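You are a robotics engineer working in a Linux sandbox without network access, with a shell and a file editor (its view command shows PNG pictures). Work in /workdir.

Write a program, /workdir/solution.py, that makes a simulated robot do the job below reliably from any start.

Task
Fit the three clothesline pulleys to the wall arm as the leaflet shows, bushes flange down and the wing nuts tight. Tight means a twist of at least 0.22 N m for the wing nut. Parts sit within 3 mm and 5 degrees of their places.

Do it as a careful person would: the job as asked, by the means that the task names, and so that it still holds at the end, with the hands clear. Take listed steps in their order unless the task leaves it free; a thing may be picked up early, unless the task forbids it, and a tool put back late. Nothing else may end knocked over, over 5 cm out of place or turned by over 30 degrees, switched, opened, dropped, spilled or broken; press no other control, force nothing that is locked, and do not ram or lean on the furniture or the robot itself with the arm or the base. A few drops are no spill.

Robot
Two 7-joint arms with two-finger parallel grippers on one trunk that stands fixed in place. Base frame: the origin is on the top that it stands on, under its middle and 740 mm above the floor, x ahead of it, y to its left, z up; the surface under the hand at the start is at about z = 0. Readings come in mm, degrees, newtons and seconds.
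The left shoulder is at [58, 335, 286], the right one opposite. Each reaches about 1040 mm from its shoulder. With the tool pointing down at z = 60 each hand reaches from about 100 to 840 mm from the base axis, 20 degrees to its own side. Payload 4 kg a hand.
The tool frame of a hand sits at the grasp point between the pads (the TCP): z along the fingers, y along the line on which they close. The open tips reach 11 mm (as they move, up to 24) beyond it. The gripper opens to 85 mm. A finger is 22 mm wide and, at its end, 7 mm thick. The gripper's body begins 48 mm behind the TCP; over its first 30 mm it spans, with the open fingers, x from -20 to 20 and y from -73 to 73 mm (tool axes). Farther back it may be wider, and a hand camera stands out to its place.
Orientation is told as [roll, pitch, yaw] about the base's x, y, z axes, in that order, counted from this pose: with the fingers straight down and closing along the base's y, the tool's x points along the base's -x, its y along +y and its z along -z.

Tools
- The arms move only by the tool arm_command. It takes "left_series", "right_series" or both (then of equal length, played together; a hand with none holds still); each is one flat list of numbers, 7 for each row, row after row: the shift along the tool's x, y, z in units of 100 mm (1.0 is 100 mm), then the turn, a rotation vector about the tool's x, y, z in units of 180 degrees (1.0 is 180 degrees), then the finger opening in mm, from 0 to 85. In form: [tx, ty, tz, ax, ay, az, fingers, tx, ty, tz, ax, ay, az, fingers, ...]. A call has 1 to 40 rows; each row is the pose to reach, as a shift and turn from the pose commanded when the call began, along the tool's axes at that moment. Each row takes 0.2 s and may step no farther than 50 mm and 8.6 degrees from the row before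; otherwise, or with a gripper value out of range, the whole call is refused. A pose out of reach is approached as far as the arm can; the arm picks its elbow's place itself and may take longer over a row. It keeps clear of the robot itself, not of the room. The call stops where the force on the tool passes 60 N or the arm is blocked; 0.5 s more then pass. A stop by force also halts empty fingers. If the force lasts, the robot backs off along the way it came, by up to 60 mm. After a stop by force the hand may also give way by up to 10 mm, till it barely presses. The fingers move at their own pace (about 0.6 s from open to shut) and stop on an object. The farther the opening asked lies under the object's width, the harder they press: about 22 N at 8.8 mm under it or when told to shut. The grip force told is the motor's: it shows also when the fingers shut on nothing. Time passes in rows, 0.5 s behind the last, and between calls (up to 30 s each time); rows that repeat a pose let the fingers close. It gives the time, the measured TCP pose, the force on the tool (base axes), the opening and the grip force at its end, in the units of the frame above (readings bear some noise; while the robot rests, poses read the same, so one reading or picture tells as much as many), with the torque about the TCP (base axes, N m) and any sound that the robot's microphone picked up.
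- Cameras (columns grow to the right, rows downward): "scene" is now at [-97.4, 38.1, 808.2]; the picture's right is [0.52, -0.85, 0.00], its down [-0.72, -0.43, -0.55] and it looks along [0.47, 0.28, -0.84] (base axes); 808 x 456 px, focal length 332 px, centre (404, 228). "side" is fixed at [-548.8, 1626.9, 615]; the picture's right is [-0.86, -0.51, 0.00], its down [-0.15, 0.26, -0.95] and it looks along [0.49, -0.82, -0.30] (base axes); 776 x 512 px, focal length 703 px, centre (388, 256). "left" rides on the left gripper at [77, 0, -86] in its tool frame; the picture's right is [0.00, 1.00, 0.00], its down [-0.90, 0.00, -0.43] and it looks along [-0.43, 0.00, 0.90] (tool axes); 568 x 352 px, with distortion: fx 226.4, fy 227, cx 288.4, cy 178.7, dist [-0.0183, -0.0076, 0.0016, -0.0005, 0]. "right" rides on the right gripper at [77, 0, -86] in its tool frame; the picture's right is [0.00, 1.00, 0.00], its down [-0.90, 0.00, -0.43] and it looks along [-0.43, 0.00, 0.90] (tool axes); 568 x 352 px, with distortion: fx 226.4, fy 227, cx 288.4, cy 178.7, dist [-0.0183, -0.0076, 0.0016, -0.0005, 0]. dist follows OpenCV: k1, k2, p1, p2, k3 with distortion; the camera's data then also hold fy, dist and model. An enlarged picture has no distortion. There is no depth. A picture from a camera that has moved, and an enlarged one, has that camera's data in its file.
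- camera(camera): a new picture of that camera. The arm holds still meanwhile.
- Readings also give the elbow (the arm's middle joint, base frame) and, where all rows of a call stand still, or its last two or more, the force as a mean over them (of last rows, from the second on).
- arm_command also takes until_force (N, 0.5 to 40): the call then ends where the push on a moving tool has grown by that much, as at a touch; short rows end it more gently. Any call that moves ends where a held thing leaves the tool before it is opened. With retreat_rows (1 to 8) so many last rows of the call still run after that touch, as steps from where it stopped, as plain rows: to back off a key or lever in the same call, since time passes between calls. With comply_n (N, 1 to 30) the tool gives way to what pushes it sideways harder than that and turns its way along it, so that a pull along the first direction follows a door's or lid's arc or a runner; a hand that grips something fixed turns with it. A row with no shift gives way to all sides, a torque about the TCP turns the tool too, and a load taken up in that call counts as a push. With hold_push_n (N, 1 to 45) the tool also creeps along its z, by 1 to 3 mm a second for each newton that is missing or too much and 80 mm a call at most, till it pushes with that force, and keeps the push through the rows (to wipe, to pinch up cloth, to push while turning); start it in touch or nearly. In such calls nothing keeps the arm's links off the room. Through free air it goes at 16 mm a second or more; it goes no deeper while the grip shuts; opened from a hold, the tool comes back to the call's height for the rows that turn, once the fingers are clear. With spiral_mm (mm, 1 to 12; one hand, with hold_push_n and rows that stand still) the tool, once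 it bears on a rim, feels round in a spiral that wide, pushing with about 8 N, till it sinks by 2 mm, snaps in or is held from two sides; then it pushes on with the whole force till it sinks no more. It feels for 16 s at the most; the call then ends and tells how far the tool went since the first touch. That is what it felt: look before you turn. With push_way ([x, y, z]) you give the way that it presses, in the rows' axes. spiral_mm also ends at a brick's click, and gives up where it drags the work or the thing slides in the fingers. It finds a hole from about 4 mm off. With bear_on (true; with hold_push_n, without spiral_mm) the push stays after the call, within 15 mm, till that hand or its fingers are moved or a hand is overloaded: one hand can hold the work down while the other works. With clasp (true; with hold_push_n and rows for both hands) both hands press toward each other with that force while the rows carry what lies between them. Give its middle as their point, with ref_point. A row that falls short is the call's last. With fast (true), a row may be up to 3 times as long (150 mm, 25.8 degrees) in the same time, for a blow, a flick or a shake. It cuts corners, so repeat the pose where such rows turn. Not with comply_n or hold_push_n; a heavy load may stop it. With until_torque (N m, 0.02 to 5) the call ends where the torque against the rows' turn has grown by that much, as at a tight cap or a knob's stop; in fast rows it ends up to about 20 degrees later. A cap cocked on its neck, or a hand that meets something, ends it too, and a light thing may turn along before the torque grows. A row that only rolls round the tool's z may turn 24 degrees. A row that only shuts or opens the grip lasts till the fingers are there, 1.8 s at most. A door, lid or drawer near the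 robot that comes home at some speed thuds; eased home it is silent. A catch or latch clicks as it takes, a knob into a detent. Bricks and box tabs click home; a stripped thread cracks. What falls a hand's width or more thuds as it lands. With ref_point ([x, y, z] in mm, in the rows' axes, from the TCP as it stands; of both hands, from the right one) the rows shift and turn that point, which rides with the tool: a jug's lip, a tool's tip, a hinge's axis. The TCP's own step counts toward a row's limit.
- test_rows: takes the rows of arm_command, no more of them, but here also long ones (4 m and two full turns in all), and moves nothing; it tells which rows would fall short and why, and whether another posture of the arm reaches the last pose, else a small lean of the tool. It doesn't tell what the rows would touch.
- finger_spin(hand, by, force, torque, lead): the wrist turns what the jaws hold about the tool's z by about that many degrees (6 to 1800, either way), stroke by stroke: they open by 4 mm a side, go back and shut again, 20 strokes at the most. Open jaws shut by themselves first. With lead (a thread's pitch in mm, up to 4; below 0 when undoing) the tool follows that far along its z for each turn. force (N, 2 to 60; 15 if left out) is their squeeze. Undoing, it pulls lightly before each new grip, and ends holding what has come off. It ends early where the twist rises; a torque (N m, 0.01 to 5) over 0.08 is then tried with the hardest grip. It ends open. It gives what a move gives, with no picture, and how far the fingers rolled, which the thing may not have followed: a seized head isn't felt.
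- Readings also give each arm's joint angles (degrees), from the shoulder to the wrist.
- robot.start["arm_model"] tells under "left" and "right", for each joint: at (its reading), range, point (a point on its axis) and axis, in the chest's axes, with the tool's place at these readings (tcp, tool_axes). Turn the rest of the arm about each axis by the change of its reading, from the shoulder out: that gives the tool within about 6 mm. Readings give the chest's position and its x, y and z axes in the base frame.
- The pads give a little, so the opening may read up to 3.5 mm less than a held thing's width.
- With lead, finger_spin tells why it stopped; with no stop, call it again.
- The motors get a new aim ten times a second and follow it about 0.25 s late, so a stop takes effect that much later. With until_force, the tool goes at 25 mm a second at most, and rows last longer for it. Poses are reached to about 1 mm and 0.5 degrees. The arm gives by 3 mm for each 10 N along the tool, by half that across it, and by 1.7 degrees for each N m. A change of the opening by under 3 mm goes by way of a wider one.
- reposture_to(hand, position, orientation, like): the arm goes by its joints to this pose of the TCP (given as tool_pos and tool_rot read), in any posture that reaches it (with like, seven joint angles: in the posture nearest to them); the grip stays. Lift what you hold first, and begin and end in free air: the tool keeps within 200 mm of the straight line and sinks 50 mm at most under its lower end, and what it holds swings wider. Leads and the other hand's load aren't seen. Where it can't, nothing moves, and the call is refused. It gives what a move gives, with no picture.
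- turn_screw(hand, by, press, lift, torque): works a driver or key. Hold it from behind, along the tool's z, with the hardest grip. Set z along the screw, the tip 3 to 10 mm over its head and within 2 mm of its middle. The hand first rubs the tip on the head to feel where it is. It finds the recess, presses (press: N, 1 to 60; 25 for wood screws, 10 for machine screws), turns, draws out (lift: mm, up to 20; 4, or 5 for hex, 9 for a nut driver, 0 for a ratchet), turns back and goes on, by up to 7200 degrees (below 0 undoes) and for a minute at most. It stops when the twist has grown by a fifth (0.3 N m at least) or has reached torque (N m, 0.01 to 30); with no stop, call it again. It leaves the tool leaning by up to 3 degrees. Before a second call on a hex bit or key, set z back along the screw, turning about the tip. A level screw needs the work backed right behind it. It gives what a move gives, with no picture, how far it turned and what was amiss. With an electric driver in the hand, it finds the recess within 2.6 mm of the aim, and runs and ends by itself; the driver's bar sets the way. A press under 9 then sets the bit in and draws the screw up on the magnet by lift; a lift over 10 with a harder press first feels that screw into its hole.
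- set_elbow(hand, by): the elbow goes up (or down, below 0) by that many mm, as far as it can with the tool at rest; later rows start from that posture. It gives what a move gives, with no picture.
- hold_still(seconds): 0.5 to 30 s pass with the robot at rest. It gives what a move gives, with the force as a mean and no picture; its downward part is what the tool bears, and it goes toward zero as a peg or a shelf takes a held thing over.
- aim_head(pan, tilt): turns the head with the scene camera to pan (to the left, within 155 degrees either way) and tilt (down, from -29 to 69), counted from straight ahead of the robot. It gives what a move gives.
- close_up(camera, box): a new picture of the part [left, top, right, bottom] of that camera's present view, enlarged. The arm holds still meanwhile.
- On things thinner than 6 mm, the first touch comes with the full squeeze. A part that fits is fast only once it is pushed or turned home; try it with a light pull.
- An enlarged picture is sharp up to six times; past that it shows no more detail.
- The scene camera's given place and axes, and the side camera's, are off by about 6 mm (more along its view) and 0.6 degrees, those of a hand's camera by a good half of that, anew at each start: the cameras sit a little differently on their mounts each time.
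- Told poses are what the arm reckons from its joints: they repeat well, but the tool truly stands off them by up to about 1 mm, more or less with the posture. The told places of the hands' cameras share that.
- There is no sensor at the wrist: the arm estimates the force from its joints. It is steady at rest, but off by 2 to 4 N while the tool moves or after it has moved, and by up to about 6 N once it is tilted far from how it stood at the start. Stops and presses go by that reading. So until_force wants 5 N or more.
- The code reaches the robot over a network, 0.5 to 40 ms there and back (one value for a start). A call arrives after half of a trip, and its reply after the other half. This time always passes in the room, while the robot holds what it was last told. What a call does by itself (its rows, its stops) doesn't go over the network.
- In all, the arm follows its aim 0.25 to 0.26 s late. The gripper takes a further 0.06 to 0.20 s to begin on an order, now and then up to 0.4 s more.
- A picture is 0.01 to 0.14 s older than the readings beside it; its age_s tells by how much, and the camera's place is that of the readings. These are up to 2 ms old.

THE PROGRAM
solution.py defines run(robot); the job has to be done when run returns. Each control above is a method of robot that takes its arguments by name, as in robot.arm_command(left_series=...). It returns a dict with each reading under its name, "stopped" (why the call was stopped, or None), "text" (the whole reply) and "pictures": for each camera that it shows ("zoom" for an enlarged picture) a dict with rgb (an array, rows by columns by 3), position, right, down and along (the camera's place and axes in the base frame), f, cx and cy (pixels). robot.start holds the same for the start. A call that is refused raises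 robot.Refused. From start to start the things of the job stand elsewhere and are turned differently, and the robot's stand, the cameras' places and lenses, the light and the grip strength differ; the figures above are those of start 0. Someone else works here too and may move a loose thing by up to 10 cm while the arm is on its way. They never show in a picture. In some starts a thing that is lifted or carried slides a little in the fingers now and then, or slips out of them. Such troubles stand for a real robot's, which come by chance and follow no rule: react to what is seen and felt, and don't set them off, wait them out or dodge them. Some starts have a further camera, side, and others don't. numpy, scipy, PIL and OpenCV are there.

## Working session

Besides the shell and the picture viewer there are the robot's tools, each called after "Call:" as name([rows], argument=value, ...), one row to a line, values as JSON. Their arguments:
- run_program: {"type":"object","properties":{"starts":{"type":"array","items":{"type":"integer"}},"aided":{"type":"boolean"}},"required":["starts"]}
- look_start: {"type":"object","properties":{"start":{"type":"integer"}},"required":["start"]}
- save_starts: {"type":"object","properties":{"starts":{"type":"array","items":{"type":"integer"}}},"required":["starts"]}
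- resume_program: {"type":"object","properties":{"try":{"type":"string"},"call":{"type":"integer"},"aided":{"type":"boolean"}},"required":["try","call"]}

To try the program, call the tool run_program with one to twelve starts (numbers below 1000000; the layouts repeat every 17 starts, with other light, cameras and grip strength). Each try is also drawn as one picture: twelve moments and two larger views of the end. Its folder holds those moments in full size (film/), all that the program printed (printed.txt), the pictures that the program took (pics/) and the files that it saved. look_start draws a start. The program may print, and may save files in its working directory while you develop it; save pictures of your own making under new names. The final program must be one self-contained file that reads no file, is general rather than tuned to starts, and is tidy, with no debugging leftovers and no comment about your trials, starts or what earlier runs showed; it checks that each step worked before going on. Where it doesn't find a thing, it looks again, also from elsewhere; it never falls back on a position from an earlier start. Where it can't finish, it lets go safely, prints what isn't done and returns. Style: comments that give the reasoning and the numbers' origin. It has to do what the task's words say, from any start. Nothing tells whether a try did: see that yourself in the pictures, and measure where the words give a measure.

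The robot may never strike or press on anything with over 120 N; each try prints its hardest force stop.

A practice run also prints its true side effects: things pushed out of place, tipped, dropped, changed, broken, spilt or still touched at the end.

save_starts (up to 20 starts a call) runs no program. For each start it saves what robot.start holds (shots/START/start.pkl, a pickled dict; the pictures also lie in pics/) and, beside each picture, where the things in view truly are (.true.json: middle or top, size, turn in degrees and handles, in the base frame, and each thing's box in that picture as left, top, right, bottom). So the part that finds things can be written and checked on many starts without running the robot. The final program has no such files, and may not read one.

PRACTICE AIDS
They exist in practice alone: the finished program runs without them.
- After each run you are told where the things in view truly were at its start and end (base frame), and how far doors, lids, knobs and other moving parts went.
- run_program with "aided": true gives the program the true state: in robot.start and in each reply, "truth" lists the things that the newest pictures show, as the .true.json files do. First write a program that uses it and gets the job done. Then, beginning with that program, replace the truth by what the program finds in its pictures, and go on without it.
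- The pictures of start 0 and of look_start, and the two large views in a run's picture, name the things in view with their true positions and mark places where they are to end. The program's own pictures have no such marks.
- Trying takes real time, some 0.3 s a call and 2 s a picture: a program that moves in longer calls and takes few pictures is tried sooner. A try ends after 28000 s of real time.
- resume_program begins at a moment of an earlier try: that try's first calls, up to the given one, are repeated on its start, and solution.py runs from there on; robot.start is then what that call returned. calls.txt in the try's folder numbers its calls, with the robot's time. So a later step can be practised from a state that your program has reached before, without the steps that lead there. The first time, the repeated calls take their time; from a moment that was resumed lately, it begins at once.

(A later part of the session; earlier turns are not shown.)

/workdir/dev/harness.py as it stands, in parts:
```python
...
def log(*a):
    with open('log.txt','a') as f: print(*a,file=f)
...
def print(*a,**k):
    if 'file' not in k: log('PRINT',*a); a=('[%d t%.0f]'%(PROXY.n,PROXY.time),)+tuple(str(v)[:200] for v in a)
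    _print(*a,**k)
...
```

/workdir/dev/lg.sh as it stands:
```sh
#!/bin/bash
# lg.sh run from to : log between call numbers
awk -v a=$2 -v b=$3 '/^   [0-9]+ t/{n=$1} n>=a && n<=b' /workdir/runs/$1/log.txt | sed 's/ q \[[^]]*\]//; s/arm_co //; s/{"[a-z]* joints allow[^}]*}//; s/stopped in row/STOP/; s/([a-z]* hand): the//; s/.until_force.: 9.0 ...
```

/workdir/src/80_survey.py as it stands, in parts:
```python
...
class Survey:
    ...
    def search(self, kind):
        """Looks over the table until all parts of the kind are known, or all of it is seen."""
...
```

```bash
cd /workdir && cat > dev/dr.py <<'EOF'
import sys,re,glob
for f in sorted(glob.glob(sys.argv[1]),key=lambda f:int(f.split('start')[1])):
    L=open(f+'/log.txt').read().split('\n'); n=t=0; cur=None; out=[]
    for l in L:
        m=re.match(r'   (\d+) t(\d+)',l)
        if m: n,t=int(m[1]),int(m[2])
        if l.startswith('INJECT') and 'did not' not in l:
            cur=dict(n=n,t=t,k=l.split()[1][:4],u=re.search(r'u (\S+)',l)[1],ev=[]); out.append(cur)
        elif cur and 'dt' not in cur:
            if l.startswith('MOUNT'): cur['dt']=t-cur['t']
            elif l.startswith('PICK'): cur['ev'].append('P'+re.search(r'w(\d+)',l)[1]+'@'+l.split()[-1])
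            elif l.startswith('PRINT') and 'has left' not in l: cur['ev'].append('!'+''.join(w[0] for w in l.split()[1:7]))
            elif 'rescue -> False' in l: cur['ev'].append('x')
            elif l.startswith('SCAN'): cur['s']=cur.get('s',0)+1
    print(f[5:])
    for c in out: print('  ',c['n'],c['k'],c['u'],'dt',c.get('dt','--'),'s',c.get('s'),' '.join(c['ev'])[:150])
EOF
python3 dev/dr.py 'runs/017_*'
```

```text
017_start0
   73 bush 0.59 dt 30 s 2 P15@0
   121 bush 0.94 dt 50 s 4 P15@0 P15@0
   172 bush 0.54 dt 25 s 2 P15@0
   210 shea 0.94 dt 59 s 4 P48@0 P48@0
   286 shea 0.91 dt 27 s 2 P48@0
   324 guar 0.85 dt 116 s 6 P63@91 P63@90 P63@0
   410 guar 0.81 dt 107 s 6 P63@180 P63@90 P63@0
   484 guar 1.03 dt 80 s 4 P63@89 P63@0
   542 wing 0.90 dt 115 s 6 P41@119 P41@120 P41@0
   613 wing 0.66 dt 240 s 7 P41@130 !twninl P41@0
017_start1
   51 bush 0.97 dt 112 s 6 P30@102 P15@102 P15@0
   123 bush 0.27 dt 107 s 6 P24@102 P15@103 P15@0
   214 shea 0.79 dt 28 s 2 P48@0
   250 shea 0.57 dt 28 s 2 P48@0
   303 shea 0.63 dt 29 s 2 P48@0
   341 guar 0.89 dt 401 s 13 P27@138 !tginlt P27@138 P27@138 !npwafw P63@180 P63@90 P63@0
017_start3
   53 bush 0.58 dt 31 s 2 P15@0
   88 bush 0.98 dt 96 s 4 P15@103 P15@0
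   159 bush 0.80 dt 30 s 2 P15@0
   198 shea 0.88 dt 87 s 4 P48@0 P48@0
   251 shea 0.93 dt 27 s 2 P48@0
   289 shea 0.90 dt 69 s 4 P48@90 P48@0
   346 guar 0.38 dt 142 s 9 P63@180 !rwrifn P63@180 P63@90 P63@0
   498 guar 0.81 dt 101 s 6 P63@90 P63@0 !tfdnco P63@0
   566 wing 0.85 dt 143 s 6 P41@119 P41@120 P41@0
   637 wing 0.97 dt 409 s 7 x P41@0
017_start5
   52 bush 0.90 dt 82 s 5 P15@0 P15@0
   129 bush 0.21 dt 31 s 2 P15@0
   183 bush 0.63 dt 82 s 4 P15@102 P15@0
   247 shea 0.39 dt 28 s 2 P48@0
   286 shea 0.45 dt 76 s 4 P48@90 P48@0
   346 shea 0.75 dt 26 s 2 P48@0
   400 guar 0.93 dt 132 s 7 P63@180 !npwafw P63@180 P63@90 P63@0
   481 guar 1.02 dt 174 s 8 P27@180 P63@180 P63@90 P63@0
   581 guar 0.75 dt -- s 43 !ngitbs !ngitbs !ngitbs !ngitbs !rwrifn !Ndgos3 !er3c3
017_start6
   53 bush 0.81 dt 70 s 4 P15@102 P15@0
   105 bush 0.85 dt 139 s 7 P24@102 !npwafw P24@102 P15@103 P15@0
   194 bush 0.29 dt 32 s 2 P15@0
   233 shea 0.95 dt 111 s 4 P48@0 P48@0
   287 shea 0.85 dt 27 s 2 P48@0
   325 shea 0.96 dt 124 s 4 P48@35 P48@0
   379 guar 0.67 dt 96 s 6 P3@90 P63@90 P63@0
   446 guar 1.02 dt 258 s 17 P63@89 P63@180 P63@0
017_start7
   71 bush 0.78 dt 138 s 5 P24@91 P15@0
   131 bush 0.86 dt 124 s 6 P24@102 P15@103 P15@0
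   264 shea 0.71 dt 31 s 2 P48@0
   323 guar 0.77 dt 183 s 10 P63@90 !rwrifn P63@91 !rwrifn P63@90 !rwrifn P63@90 P63@0
   426 guar 0.87 dt 154 s 7 P55@90 P63@90 P63@0
   502 guar 0.38 dt 110 s 6 P63@90 P63@90 P63@0
   575 wing 0.75 dt 144 s 7 P17@99 P41@99 P41@0
   652 wing 0.38 dt 103 s 4 P41@117 P41@0
   713 wing 0.77 dt 41 s 2 P41@0
017_start8
   79 bush 0.95 dt 76 s 4 P15@102 P15@0
   161 bush 0.72 dt 132 s 6 P15@102 P15@102 P15@0
   284 shea 0.97 dt 50 s 4 P48@0 P48@0
   338 shea 1.04 dt 201 s 12 P48@90 !tpinwi P48@89 !tpinwi P48@89 P48@0
   423 shea 0.44 dt 395 s 12 P48@20 !tpinwi P48@20 !tpinwi P48@12 P48@0
   512 guar 1.00 dt -- s 30 P63@90 P28@90 !rwrifn P28@90 !npwafw P28@92 !tpinwi P28@89 !tpinwi P28@90 !tpinwi P28@90 !tpinwi P28@90 !tpinwi P28@89 !tpinwi !Ndgos1 !er4c8
017_start11
   70 bush 0.44 dt 180 s 7 P24@101 !npwafw P24@102 P15@103 P15@0
   166 bush 0.61 dt 82 s 4 P15@101 P15@0
   240 shea 0.69 dt 30 s 2 P48@0
   276 shea 0.67 dt 34 s 2 P48@0
   316 shea 0.79 dt 26 s 2 P48@0
   353 guar 0.78 dt 74 s 5 P63@91 P63@0
   410 guar 0.63 dt 65 s 4 P63@90 P63@0
   499 wing 0.76 dt 109 s 7 P41@119 !rwrifn P41@119 P41@0
   576 wing 0.25 dt 112 s 6 P41@119 P41@120 P41@0
   648 wing 0.98 dt -- s 10 x !nwncbb x !nwncbb x !nwncbb x !nwncbb P21@47 !twninl x !nwncbb x !nwncbb x !nwncbb !Ndwnos !er4c1
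017_start12
   51 bush 0.50 dt 74 s 4 P15@102 P15@0
   105 bush 0.42 dt 63 s 4 P15@102 P15@0
   158 bush 0.55 dt 30 s 2 P15@0
   218 shea 0.55 dt 50 s 2 P48@0
   271 shea 0.99 dt 57 s 2 P48@0
   331 guar 0.93 dt 187 s 7 P58@90 P63@90 !tginlt P63@90 P63@0
   431 guar 0.84 dt 78 s 4 P63@90 P63@0
   486 wing 0.43 dt 124 s 8 P41@119 !rwrifn P41@119 !rwrifn P41@119 P41@0
   570 wing 0.45 dt 47 s 4 P41@0
017_start13
   59 bush 0.77 dt 100 s 4 P15@102 P15@0
   126 bush 0.58 dt 63 s 4 P15@0 P15@0
   221 shea 0.76 dt 29 s 2 P48@0
   278 shea 0.43 dt 76 s 5 P48@90 !npwafw P48@90 P48@0
   360 guar 0.29 dt 156 s 7 P63@180 P63@90 P63@0
   443 guar 0.27 dt -- s 35 x !ngcbbt x !ngcbbt x !ngcbbt x !ngcbbt x !ngcbbt x !ngcbbt x !ngcbbt x !ngcbbt x !ngcbbt x !ngcbbt x !ngcbbt x !ngcbbt !Ndgos2 !er3c4
017_start14
   51 bush 1.03 dt 148 s 8 P24@102 P15@103 !rwrifn P15@102 P15@0
   137 bush 0.81 dt 295 s 15 P15@102 !npwafw P15@102 !npwafw P24@101 !tfmsat P15@102 !npwafw P15@102 !tfmsat P30@102 P15@102 P15@102 P15@0
   282 bush 0.79 dt 63 s 4 P15@102 P15@0
   335 shea 0.46 dt 86 s 2 P48@0
   376 shea 0.53 dt 70 s 4 P48@90 P48@0
   432 shea 0.76 dt 27 s 2 P48@0
   471 guar 0.36 dt 121 s 6 P63@180 P63@90 P63@0
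   545 guar 0.90 dt 124 s 4 P63@90 P63@0
   604 guar 0.86 dt 129 s 6 P63@180 P63@90 P63@0
   683 wing 0.44 dt 325 s 14 P41@97 !tfdnco P41@97 !tfdnco P41@98 !tradng P41@99 !tfdnco P41@99 !tfdnco P41@119 P41@0
   807 wing 0.20 dt 142 s 8 P41@119 P41@120 !rwrifn P41@119 P41@0
017_start16
   51 bush 0.92 dt 75 s 4 P15@101 P15@0
   124 bush 0.25 dt 133 s 6 P30@101 P15@101 P15@0
   213 shea 0.40 dt 29 s 2 P48@0
   249 shea 1.02 dt 32 s 2 P48@0
   289 shea 0.89 dt 30 s 2 P48@0
   360 guar 0.76 dt 112 s 6 P63@90 !rwrifn P63@90 P63@0
   432 guar 0.46 dt 154 s 8 P63@180 P63@180 P63@90 P63@0
   522 wing 0.90 dt 188 s 8 P41@99 !tfdnco P27@119 P41@119 P41@0
   632 wing 0.23 dt 28 s 2 P41@0
```

```bash
cd /workdir && grep -h -B3 "REFUSED" runs/017_*/log.txt | grep "REFUSED\|travel\|TRAVEL\| repost\| arm_co" | sed 's/  */ /g' | cut -c1-520 | grep -B1 REFUSED | head -40
```

```text
TRAVEL 1 stances
 REFUSED reposture_to {'hand': 'left', 'position': [270.00000000000006, 72.79746917039628, 177.58038315238943], 'orientation': [4.4527765540489235e-14, 42.00000000000001, -89.99999999999994], 'like': [90.18231544171424, 46.28693020038041, 42.28803987173373, 90.3035714693929, -2.9786968441956017, 86.60893751924971, -137.7468027293204]} it found no way there; nothing moved
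--
TRAVEL 1 stances
 REFUSED reposture_to {'hand': 'right', 'position': [307.2025308296037, 2.5701290161588237e-14, 117.5803831523894], 'orientation': [-4.879942464169108e-15, 42.00000000000001, -8.029392420317104e-15], 'like': [16.58683842744668, 55.689094872894636, -36.99355837448421, 80.59552972459313, -0.0417943989609468, 80.95366659423158, 131.96891410481325]} it found no way there; nothing moved
--
TRAVEL 1 stances
 REFUSED reposture_to {'hand': 'right', 'position': [302.16402620318354, -12.164026203183425, 177.5803831523893], 'orientation': [1.2722218725854067e-14, 42.00000000000001, -45.000000000000014], 'like': [-8.035530190674166, 39.95786499549736, -48.45887390223821, 107.76004923202862, -15.810987846926631, 52.56225967110961, 110.68296867967969]} it found no way there; nothing moved
--
TRAVEL 9 stances
 REFUSED reposture_to {'hand': 'left', 'position': [252.4927503395069, 178.10317589625734, 124.5861767151716], 'orientation': [-36.714204795860894, 43.58812297798485, 29.09858339067043], 'like': [10.798418118329096, 46.355654704491045, 43.57919424341056, 140.255203748605, -60.43233153306786, 81.14444918837106, -132.7091750280505]} it found no way there; nothing moved
--
TRAVEL 1 stances
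 REFUSED reposture_to {'hand': 'right', 'position': [313.34137574853673, -3.341375748537075, 294.9734980384969], 'orientation': [-2.8624992133171654e-14, 60.00000000000001, -45.00000000000003], 'like': [-12.90938749787071, 39.17801713106621, -48.271344605467945, 97.40972585477799, -31.07228115044792, 73.54054260978545, 116.86219147289692]} it found no way there; nothing moved
--
TRAVEL 1 stances
 REFUSED reposture_to {'hand': 'right', 'position': [386.1303489240264, 163.86965107597362, 125.67709307288374], 'orientation': [3.81666561775622e-14, 38.0, 135.00000000000006], 'like': [73.06598261227774, 60.80015828067881, 3.0760811156622664e-14, 51.98555709985017, 32.93306778759556, 87.81482792335495, -125.49806227201375]} it found no way there; nothing moved
--
TRAVEL 1 stances
 REFUSED reposture_to {'hand': 'right', 'position': [242.53925498976923, -2.539254989769205, 178.38973425749884], 'orientation': [1.2722218725854067e-14, 42.00000000000001, -45.00000000000003], 'like': [-7.656934423664978, 36.62725319794916, -52.82680730096401, 116.95000048169895, -19.284964648413627, 44.66062817721269, 109.43136458159556]} it found no way there; nothing moved
--
 781 t1695 repost l 0 [162.6, 716.4, 220.4] [0.1, -0.4, -105.1] F [-0.5, 0.5, 0.4] T 0.01 op 77.3 q [-73 18 3 102 -1 61 2] 
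 REFUSED reposture_to {'hand': 'left', 'position': [-169.4305745404184, 657.6608177155967, 220.00000000000006], 'orientation': [6.3611093629270335e-15, -1.2722218725854067e-14, -54.99999999999998], 'like': [-125.0, 17.700482070315047, -4.475836423040314e-15, 102.34770729877017, 1.5721244747295347e-15, 59.95181063091479, 0.0]} it found no way there; nothing moved
--
TRAVEL 3 stances
 REFUSED reposture_to {'hand': 'right', 'position': [320.5926150603463, 351.031532205815, 130.9995676039661], 'orientation': [-1.2722218725854067e-14, -32.43957083921874, 120.00000000000001], 'like': [57.39900698221987, 56.339955535269105, 3.676616775765481e-14, 57.49902037347407, -35.31712970742677, 55.4665018443003, -99.67471634007705]} it found no way there; nothing moved
--
TRAVEL 1 stances
 REFUSED reposture_to {'hand': 'left', 'position': [363.31080617561304, 163.31080617561312, 187.31425936149458], 'orientation': [1.2722218725854067e-14, 50.00000000000002, 45.00000000000002], 'like': [-27.084072483485897, 45.20740759861811, -43.560451579515224, 99.57567617053317, -12.656258018393554, 73.70915792521963, 127.14381374873805]} it found no way there; nothing moved
--
TRAVEL 1 stances
 REFUSED reposture_to {'hand': 'left', 'position': [356.40895279778806, 156.40895279778812, 185.98492381054697], 'orientation': [-1.2722218725854067e-14, 37.99999999999998, -135.0], 'like': [104.0174976984672, 32.743827637986534, 58.68618587296417, 120.42506518086175, 14.706975757222752, 45.10958414975532, -104.9062570309547]} it found no way there; nothing moved
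 371 t767 repost r 0 [422.3, -160.5, 219.8] [-0.2, -0.2, -154.8] F [-1.8, -2.1, -1.8] T 0.13 op 62.4 q [ 25 18 1 102 0 60 1] 
 REFUSED reposture_to {'hand': 'left', 'position': [359.99999999999994, 154.52748696670676, 185.6770930728839], 'orientation': [2.5444437451708134e-14, 38.0, -89.99999999999997], 'like': [79.05671323720912, 41.56739933826262, 46.14763902690051, 96.79034763769923, 1.7788439262888702, 75.5586911837055, -125.75674332940301]} it found no way there; nothing moved
--
TRAVEL 1 stances
 REFUSED reposture_to {'hand': 'left', 'position': [190.6404065764804, 70.00000000000014, 138.0322489361455], 'orientation': [1.4785769204836848e-14, 43.999999999999986, 2.1513827544280785e-14], 'like': [8.323133942213076, 45.181459009816926, -43.9955847039377, 108.3367582359164, -3.399843121653392, 66.62151524361563, 131.28371388234655]} it found no way there; nothing moved
```

```bash
cd /workdir && grep -n "INJECT" runs/017_start6/log.txt | tail -3; dev/lg.sh 017_start6 440 640 200 | grep -v "clue\|locate\| repost" | head -90
```

```text
673:INJECT sheave u 0.96 lean 26 [381. 227.]
788:INJECT guard u 0.67 lean -26 [313.  20.]
926:INJECT guard u 1.02 lean 11 [379. 246.]
 identify -> guard[ 420. -101. 0. -70.] tilt 0 1.0s
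SCAN left
 443 t969 l 19 {f} [420.0,-100.9,23.5] [-0.1,0.2,-70.4] F [-0.2,0.8,1.6] T 0.02 op 77.1 
 444 t970 l 1 [419.6,-101.1,23.5] [-0.1,0.2,-70.4] F [-0.5,0.7,1.3] T 0.03 op 63.4 
 445 t972 l 8 [419.5,-101.0,120.2] [-0.1,0.1,-70.4] F [1.2,1.6,1.8] T 0.02 op 63.4 
TRAVEL 8 stances
 travel -> stance(left [377. 256. 120. 180. -11. 90.] q[ 29. 24. -0. 117. 14. 45. -129.] cost 0.0) 0.0s
INJECT guard u 1.02 lean 11 [379. 246.]
 447 t977 l 6 [381.0,231.4,119.7] [0.0,11.1,-89.9] F [0.8,-0.9,1.1] T 0.14 op 72.0 
 449 t980 l 1 [380.9,231.2,119.6] [0.0,11.1,-89.9] F [0.5,-0.6,1.0] T 0.11 op 0.0 
PRINT the guard has left the left hand
LOSE guard[381. 236. 96. -90.] tilt 11
 450 t981 l 1 [381.0,231.2,119.6] [0.0,11.1,-89.9] F [0.9,-0.7,0.6] T 0.12 op 77.4 
STEP at call 450 real 2002 cpu 301 [2,3,2] [array([-1.1,0.5,-6.6]),array([ 0.5,-2.9,-1.6])] loose 4
SEARCH guard
TRAVEL 482 stances 
 travel -> stance(left [314. 448. 380. 180. 0. 145.] q[ -25. -5. -0. 98. 0. 87. -120.] cost 0.0) 0.0s
SCAN left
 find_leaning -> (0.40,[363.13 141.29 36.27 122.44 5.6 169.3 ]) 66.6s
 identify -> None 71.6s
TRAVEL 482 stances 
 travel -> stance(left [336. 1. 380. 180. 0. 10.] q[ 50. 16. 0. 74. -0. 90. -60.] cost 0.0) 0.0s
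SCAN left
 find_leaning -> (0.58,[373.95 219.39 26.14 -86. 82.41 173.19]) 72.7s
 identify -> guard[ 377. 217. 30. -103.] tilt 89 77.4s
RESCUE guard[ 377. 217. 30. -103.] tilt 89
PICK (left,load(w63 lean 60),17.82,arr(3,3)) guard[ 377. 217. 30. -103.] tilt 89
TRAVEL 3 stances
 travel -> stance(left [ 370. 191. 39. -180. 30. -103.] q[ 46. 32. 0. 114. 30. 55. 35.] cost 3.8) 0.0s
 identify -> guard[ 376. 217. 30. -103.] tilt 90 2.3s
SCAN left
 463 t1067 l 16 {f} [369.2,190.6,38.7] [-0.1,-29.7,76.6] F [2.1,-0.8,3.1] T 0.21 op 77.4 
 464 t1068 l 1 [369.1,190.4,38.9] [-0.1,-29.9,76.6] F [1.8,-0.5,5.3] T 0.23 op 63.4 
 465 t1070 l 7 [369.0,190.6,118.8] [0.0,-29.9,76.6] F [0.9,1.7,1.5] T -0.16 op 63.4 
PUT_DOWN left arr(3,3) 
TRAVEL 1 stances
PRINT the guard has left the left hand
LOSE guard[240. 315. 97. 90.] tilt 16
 469 t1081 l 1 [240.0,315.6,125.1] [0.3,44.1,90.2] F [0.1,-0.7,0.8] T 0.03 op 77.1 
STEP at call 469 real 2727 cpu 459 [2,3,2] [array([-1.1,0.5,-6.6]),array([ 0.5,-2.9,-1.6])] loose 4
SEARCH guard
TRAVEL 482 stances 
 travel -> stance(left [314. 448. 380. 180. 0. -35.] q[-25. -5. -0. 98. 0. 87. 60.] cost 0.0) 0.0s
SCAN left
 identify -> guard[145. 249. 36. -91.] tilt 180 3.1s
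RESCUE guard[145. 249. 36. -91.] tilt 180
PICK (left,load(w63 lean 144),31.39,arr(3,3)) guard[145. 249. 36. -91.] tilt 180
TRAVEL 3 stances
 travel -> stance(left [145. 242. 23. 180. 36. -91.] q[ 35. 37. -53. 136. 32. 65. -26.] cost 10.3) 0.0s
 identify -> guard[149. 250. 36. 90.] tilt 180 3.2s
SCAN left
 478 t1107 l 19 {f} [148.4,243.5,22.4] [-0.1,-36.2,89.7] F [2.5,1.1,1.7] T 0.2 op 77.1 
 479 t1108 l 1 [148.1,243.4,22.9] [0.0,-35.9,89.6] F [3.3,1.3,1.8] T 0.18 op 63.4 
 480 t1111 l 8 [148.1,243.9,119.2] [0.0,-35.9,89.6] F [1.4,2.5,1.0] T -0.06 op 63.4 
PUT_DOWN left arr(3,3) 
TRAVEL 1 stances
PRINT the guard has left the left hand
LOSE guard[228. 303. 147. -56.] tilt 118
 483 t1119 l 1 [226.2,289.0,145.4] [34.7,16.7,95.8] F [-0.9,0.4,1.0] T 0.04 op 76.8 
STEP at call 483 real 2806 cpu 470 [2,3,2] [array([-1.1,0.5,-6.6]),array([ 0.5,-2.9,-1.6])] loose 4
SEARCH guard
TRAVEL 482 stances 
 travel -> stance(left [314. 448. 380. 180. 0. -35.] q[-25. -5. -0. 98. 0. 87. 60.] cost 0.0) 0.0s
SCAN left
TRAVEL 482 stances 
 travel -> stance(left [336. 1. 380. 180. 0. 10.] q[ 50. 16. 0. 74. -0. 90. -60.] cost 0.1) 0.0s
SCAN left
TRAVEL 482 stances 
 travel -> stance(left [ 450. 512. 380. -180. 0. -95.] q[-25. 16. -0. 74. 0. 90. 120.] cost 0.1) 0.0s
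SCAN left
TRAVEL 480 stances 
 travel -> stance(right [ 340. -330. 380. 180. -0. -60.] q[ 0. -5. -0. 98. -0. 87. -60.] cost 0.2) 0.0s
SCAN right
TRAVEL 478 stances 
 travel -> stance(left [450. 512. 380. 180. 0. 25.] q[-25. 16. -0. 74. 0. 90. 0.] cost 0.2) 0.0s
SCAN left
TRAVEL 476 stances 
 travel -> stance(right [336. -1. 380. 180. 0. 110.] q[50. 16. 0. 74. -0. 90. 60.] cost 0.3) 0.0s
SCAN right
TRAVEL 472 stances 
 travel -> stance(left [586. 575. 380. 180. 0. 25.] q[-25. 41. -0. 32. 0. 106. 0.] cost 0.4) 0.0s
SCAN left
TRAVEL 463 stances 
 travel -> stance(left [132. 600. 380. 180. 0. 15.] q[-75. -5. 0. 98. 0. 87. 60.] cost 0.3) 0.0s
SCAN left
TRAVEL 436 stances 
 travel -> stance(right [586. -85. 220. 180. 0. 25.] q[25. 41. 0. 63. -0. 76. 0.] cost 0.4) 0.0s
SCAN right
TRAVEL 418 stances 
 travel -> stance(right [210. 230. 380. 180. 0. 75.] q[ 75. 41. 0. 32. 0. 106. 0.] cost 0.4) 0.0s
```

```bash
cd /workdir && grep -A9 "^   465 t\|^   480 t" runs/017_start6/log.txt | sed 's/  */ /g' | cut -c1-260; python3 dev/t25.py 'runs/017_*' | tr ';' '\n' | grep -n "start\|LOST" | grep -v "at arm_command z1[0-9][0-9]" | cut -c1-110
```

```text
 465 t1070 arm_co l 7 [369.0, 190.6, 118.8] [0.0, -29.9, 76.6] F [0.9, 1.7, 1.5] T -0.16 op 63.4 q [ 46 31 -1 114 31 56 35] {"left joints allow a turn about the tool's z of": [180.0, -320.0]}
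PUT_DOWN left arr(3, 3) 
TRAVEL 1 stances
 466 t1073 repost l 0 [339.2, 308.6, 380.3] [0.1, -0.2, 141.2] F [1.0, 1.6, 0.0] T 0.01 op 63.4 q [ 5 -4 1 97 0 87 35] 
 467 t1076 repost l 0 [304.5, 361.2, 184.5] [19.8, 8.4, 115.5] F [-0.7, -0.9, 0.6] T -0.01 op 63.4 q [-39 18 -24 118 -5 64 84] 
 468 t1079 repost l 0 [240.0, 315.5, 125.2] [0.3, 44.1, 90.2] F [0.2, -0.3, 0.5] T -0.01 op 0.0 q [-84 41 -50 138 -8 42 131] stopped (left hand): the held thing left the tool; the commanded pose is now the measured one {'stopped (left hand)': 'the held thing l
PRINT the guard has left the left hand
LOSE guard[240. 315. 97. 90.] tilt 16
 469 t1081 arm_co l 1 [240.0, 315.6, 125.1] [0.3, 44.1, 90.2] F [0.1, -0.7, 0.8] T 0.03 op 77.1 q [-84 41 -50 138 -8 42 131] {"left joints allow a turn about the tool's z of": [170.0, -360.0]}
STEP at call 469 real 2727 cpu 459 [2, 3, 2] [array([-1.1, 0.5, -6.6]), array([ 0.5, -2.9, -1.6])] loose 4
--
 480 t1111 arm_co l 8 [148.1, 243.9, 119.2] [0.0, -35.9, 89.6] F [1.4, 2.5, 1.0] T -0.06 op 63.4 q [ 35 36 -51 134 31 65 -23] {"left joints allow a turn about the tool's z of": [200.0, -230.0]}
PUT_DOWN left arr(3, 3) 
TRAVEL 1 stances
 481 t1116 repost l 0 [195.8, 269.8, 134.6] [42.7, 1.4, 91.2] F [-3.1, -1.8, 1.6] T -0.23 op 63.4 q [-25 41 -47 123 11 68 56] 
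 482 t1118 repost l 0 [226.2, 288.7, 145.3] [34.8, 16.7, 95.9] F [0.0, -0.5, 2.1] T -0.05 op 0.0 q [-43 36 -48 124 6 64 79] stopped (left hand): the held thing left the tool; the commanded pose is now the measured one {'heard': 'thud', 'stopped (left hand)': '
PRINT the guard has left the left hand
LOSE guard[228. 303. 147. -56.] tilt 118
 483 t1119 arm_co l 1 [226.2, 289.0, 145.4] [34.7, 16.7, 95.8] F [-0.9, 0.4, 1.0] T 0.04 op 76.8 q [-43 36 -48 124 6 64 79] {"left joints allow a turn about the tool's z of": [190.0, -360.0], 'heard': 'thud'}
STEP at call 483 real 2806 cpu 470 [2, 3, 2] [array([-1.1, 0.5, -6.6]), array([ 0.5, -2.9, -1.6])] loose 4
SEARCH guard
1:017_start0 71 w14 6s [[1,17,21]]
32:017_start1 48 w14 9s [[-1,17,30]]
84:017_start12 49 w14 6s [[-1,17,16]]
114:017_start13 57 w14 10s [[-1,18,16]]
124: 258 w47 LOST after 2 s at arm_command z92 []
134:017_start14 48 w14 11s [[2,18,37]]
174:017_start16 48 w15 9s [[-1,18,20]]
195: 448 w63 LOST after 15 s at reposture_to z123 [[-3,7,150]]
207:017_start3 51 w14 6s [[-1,16,13]]
240:017_start5 50 w14 6s [[0,18,2]]
267:017_start6 51 w15 6s [[-1,17,19]]
288: 464 w63 LOST after 11 s at reposture_to z125 [[-3,12,54]]
289: 479 w63 LOST after 10 s at reposture_to z145 [[-2,7,125]]
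291:017_start7 49 w14 16s [[-1,17,0]]
327:017_start8 77 w14 8s [[-1,16,25]]
331: 175 w14 LOST after 5 s at reposture_to z126 [[4,25,102]]
334: 226 w14 LOST after 13 s at reposture_to z171 [[3,18,10]]
347: 526 w63 LOST after 7 s at reposture_to z183 [[8,13,90]]
```

```bash
cd /workdir; wc -l src/*.py; cat src/10_geometry.py src/20_shapes.py
```

```text
   110 src/10_geometry.py
   159 src/20_shapes.py
   240 src/30_vision.py
   116 src/40_body.py
   238 src/50_world.py
   185 src/60_robot.py
   232 src/70_moves.py
   161 src/75_finding.py
   300 src/80_survey.py
   465 src/90_job.py
  2206 total
import itertools
from collections import namedtuple
from contextlib import suppress
from dataclasses import dataclass, field, replace
from functools import lru_cache, partial

import cv2
import numpy as np
from scipy.optimize import least_squares, linear_sum_assignment
from scipy.sparse.csgraph import dijkstra
from scipy.spatial.distance import cdist
from scipy.spatial.transform import Rotation

# ---------------------------------------------------------------------------
# Frames. A pose is a 4 x 4 matrix; lengths are in mm and angles in degrees.
# ---------------------------------------------------------------------------

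X, Y, Z = np.eye(3)
FINGERS_DOWN = np.diag([-1.0, 1.0, -1.0])  # the tool's axes at roll = pitch = yaw = 0


def frame(position=(0, 0, 0), axes=None):
    pose = np.eye(4)
    pose[:3, 3] = position
    if axes is not None:
        pose[:3, :3] = axes
    return pose


def turn(vector):
    """The rotation matrix of a rotation vector."""
    return Rotation.from_rotvec(vector, degrees=True).as_matrix()


def turn_of(axes):
    """The rotation vector of a rotation matrix."""
    return Rotation.from_matrix(axes).as_rotvec(degrees=True)


def apply(pose, points):
    return np.asarray(points, float) @ pose[:3, :3].T + pose[:3, 3]


def inverse(pose):
    return frame(-pose[:3, :3].T @ pose[:3, 3], pose[:3, :3].T)


def shifted(pose, by):
    return frame(pose[:3, 3] + by, pose[:3, :3])


def upright(x, y, z=0.0, yaw=0.0):
    return frame((x, y, z), turn(yaw * Z))


def turned_about(pose, pivot, vector):
    """The pose after a turn about an axis through the pivot."""
    rotation = turn(vector)
    return frame(pivot - rotation @ pivot, rotation) @ pose


def levelled(pose):
    """The pose with its z set upright by the shortest turn."""
    axis = unit(np.cross(pose[:3, 2], Z))
    return turned_about(pose, pose[:3, 3], axis * tilt(pose))


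def tilt(pose):
    return angle_between(pose[:3, 2], Z)


def heading(vector):
    return np.degrees(np.arctan2(vector[1], vector[0]))


def angle_between(a, b):
    return np.degrees(np.arccos(np.clip(unit(a) @ unit(b), -1, 1)))


def wrapped(angle, period=360.0):
    return (angle + period / 2) % period - period / 2


def length(vectors):
    return np.linalg.norm(vectors, axis=-1)


def unit(vectors):
    return vectors / np.maximum(length(vectors)[..., None], 1e-9)


def apart(a, b):
    """The distance between two poses as seen from above."""
    return length(a[:2, 3] - b[:2, 3])


def span(half, step):
    """Steps from -half to half, with 0 among them."""
    count = int(round(half / step))
    return np.arange(-count, count + 1) * step


def grid(step, *half_vectors):
    """All vectors, step apart, within plus and minus each of the given ones."""
    points = np.zeros((1, 3))
    for half in half_vectors:
        points = (points[:, None] + span(length(half), step)[:, None] * unit(half)).reshape(-1, 3)
    return points


# ---------------------------------------------------------------------------
# Solid models of the things, for fitting their edges to pictures.
# ---------------------------------------------------------------------------


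def in_polygon(polygon, a, b):
    inside = np.zeros(a.shape, bool)
    for (a0, b0), (a1, b1) in zip(polygon, np.roll(polygon, -1, 0)):
        if b0 != b1:
            inside ^= ((b0 > b) != (b1 > b)) & (a < a0 + (b - b0) * (a1 - a0) / (b1 - b0))
    return inside


def line_points(start, end, spacing):
    """Points along a line and its direction at each."""
    count = max(1, int(length(end - start) / spacing))
    share = (np.arange(count)[:, None] + 0.5) / count
    return start + (end - start) * share, np.tile(unit(end - start), (count, 1))


class Turned:
    """A body turned about z, from its (radius, height) profile, outer side rising."""

    def __init__(self, profile, spacing=1.0):
        self.profile = np.array(profile, float)
        self.spacing = spacing
        self.corners = np.array([turn(angle * Z) @ (r, 0, z) for r, z in profile for angle in range(0, 360, 15)])

    def contains(self, points):
        return in_polygon(self.profile, length(points[..., :2]), points[..., 2])

    def edges(self, eye):
        for (r, z), (next_r, next_z) in zip(self.profile, np.roll(self.profile, -1, 0)):
            angle = np.linspace(0, 2 * np.pi, int(2 * np.pi * r / self.spacing), endpoint=False)
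            outward = np.c_[np.cos(angle), np.sin(angle), 0 * angle]
            yield outward * r + z * Z, np.cross(Z, outward)
            if next_z - z > 2:
                # The outline of a cone lies where its tangent plane holds the eye.
                cosine = (r + (next_r - r) * (eye[2] - z) / (next_z - z)) / length(eye[:2])
                if abs(cosine) < 1:
                    for side in (-1, 1):
                        way = turn((heading(eye) + side * np.degrees(np.arccos(cosine))) * Z) @ X
                        yield line_points(way * r + z * Z, way * next_r + next_z * Z, self.spacing)


class Slab:
    """A convex (y, z) outline drawn out along x, with its edges rounded by a radius."""

    def __init__(self, outline, x_range, rounding=0.0, spacing=1.0):
        self.outline = np.array(outline, float)
        self.x_range = x_range
        self.rounding = rounding
        self.spacing = spacing
        corners = np.c_[np.zeros(len(outline)), self.outline]
        sides = list(zip(corners, np.roll(corners, -1, 0)))
        normals = [unit(np.cross(b - a, X)) for a, b in sides]
        normals = [n * np.sign(n @ (a - corners.mean(0))) for n, (a, _) in zip(normals, sides)]
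        low, high = x_range[0] * X, x_range[1] * X
        self.corners = np.vstack([corners + low, corners + high])
        self.creases = []  # the ends of each edge and the normals of its two faces
        for k, (a, b) in enumerate(sides):
            self.creases += [(a + low, b + low, normals[k], -X), (a + high, b + high, normals[k], X),
                             (a + low, a + high, normals[k], normals[k - 1])]

    def contains(self, points):
        # The core alone counts, or the slab would hide its own rounded outline.
        margin = self.rounding / 2
        inside = (points[..., 0] > self.x_range[0] + margin) & (points[..., 0] < self.x_range[1] - margin)
        for start, _, normal, _ in self.creases[::3]:
            inside &= (points - start) @ normal < -margin
        return inside

    def edges(self, eye):
        for start, end, first, second in self.creases:
            sight = eye - (start + end) / 2
            faces_seen = int(sight @ first > 0) + int(sight @ second > 0)
            # A rounded edge is sharp in a picture only where it is the outline.
            if faces_seen == 1 or (faces_seen == 2 and not self.rounding):
                outward = unit(np.cross(end - start, sight))
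                outward *= np.sign(outward @ (first + second))
                inset = self.rounding * (outward - (first + second) / (1 + first @ second))
                trim = unit(end - start) * self.rounding
                yield line_points(start + trim + inset, end - trim + inset, self.spacing)


def block(x_range, y_range, z_range, **options):
    (y0, y1), (z0, z1) = y_range, z_range
    return Slab([(y0, z0), (y1, z0), (y1, z1), (y0, z1)], x_range, **options)


class Shape:
    """Solids that make up one thing, each of them hiding the others' edges."""

    def __init__(self, *solids, bore=0.0):
        self.solids = solids
        self.bore = bore  # the radius of a hole along z through all of them
        self.corners = np.vstack([solid.corners for solid in solids])
        self.radius = length(self.corners[:, :2]).max()
        self.middle = (self.corners.min(0) + self.corners.max(0)) / 2

    def contains(self, points):
        return np.any([solid.contains(points) for solid in self.solids], 0) & (length(points[..., :2]) >= self.bore)

    def filling(self):
        """Points that fill the shape, 1.3 mm apart."""
        points = self.middle + grid(1.3, *np.diag(np.ptp(self.corners, axis=0) / 2))
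        return points[self.contains(points)]

    def hides(self, points, eye):
        # Sight lines are sampled finely next to the point and coarsely farther off.
        steps = np.geomspace(0.5, 110, 64)[:, None]
        return self.contains(points[:, None] + unit(eye - points)[:, None] * steps).any(1)

    def edges(self, eye):
        pieces = [piece for solid in self.solids for piece in solid.edges(eye)]
        points, tangents = (np.vstack(column) for column in zip(*pieces))
        seen = ~self.hides(points, eye)
        return points[seen], tangents[seen]


class Placed:
    """A shape at a pose, as one solid of a greater shape."""

    def __init__(self, shape, pose):
        self.shape, self.pose = shape, pose
        self.corners = apply(pose, shape.corners)

    def contains(self, points):
        return self.shape.contains(apply(inverse(self.pose), points))

    def edges(self, eye):
        points, tangents = self.shape.edges(apply(inverse(self.pose), eye))
        yield apply(self.pose, points[::4]), tangents[::4] @ self.pose[:3, :3].T


# All sizes below were measured on enlarged pictures of the things. Each part's frame has
# its origin under its bore and z along the bore; a guard's legs and a nut's wings lie along y.
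BUSH = Shape(Turned([(4.4, 0), (12, 0), (12, 3), (7.5, 3), (7.5, 23), (6.5, 24), (4.4, 24)]))
SHEAVE = Shape(Turned([(7.9, 1.2), (9.1, 0), (24, 0), (24, 4), (19, 9), (24, 14), (24, 18),
                       (9.1, 18), (7.9, 16.8)], spacing=1.5))
GUARD = Shape(block((-13.9, 13.9), (-31, 31), (31.4, 36)),
              block((-13.6, 13.6), (-31.2, -27.7), (0, 34), rounding=1.0),
              block((-13.6, 13.6), (27.7, 31.2), (0, 34), rounding=1.0),
              Turned([(4.77, 36)], spacing=0.4), Turned([(4.77, 31.4)], spacing=0.4), bore=4.77)
WING = [(6, 10.9), (7, 3), (12.7, 3.6), (20.4, 13.9), (19.9, 17.9), (18.6, 21.3), (12.2, 21.1)]
NUT = Shape(Turned([(4.3, 0), (9.55, 0), (7.86, 11), (4.3, 11)], spacing=0.6),
            Slab(WING, (-2, 2), rounding=0.7),
            Slab([(-y, z) for y, z in WING], (-2, 2), rounding=0.7))

# The wall arm's frame lies on the table under the middle stud, x away from the wall plate.
STUD_X = (-105.0, 0.0, 105.0)
DECK_Z, STUD_TOP_Z = 16.0, 55.0
WALL_ARM = Shape(block((-180, 140), (-27, 27), (0, DECK_Z), spacing=4),
                 block((-185, -180), (-45, 45), (0, 80), spacing=4))
# A stud is plain up to z = 39.5 and bright above, where its thread is.
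STUD = Shape(Turned([(0, DECK_Z), (3.9, DECK_Z), (3.9, 39.5), (3.9, 53.5), (2.8, STUD_TOP_Z),
                     (0, STUD_TOP_Z)], spacing=0.6))
```

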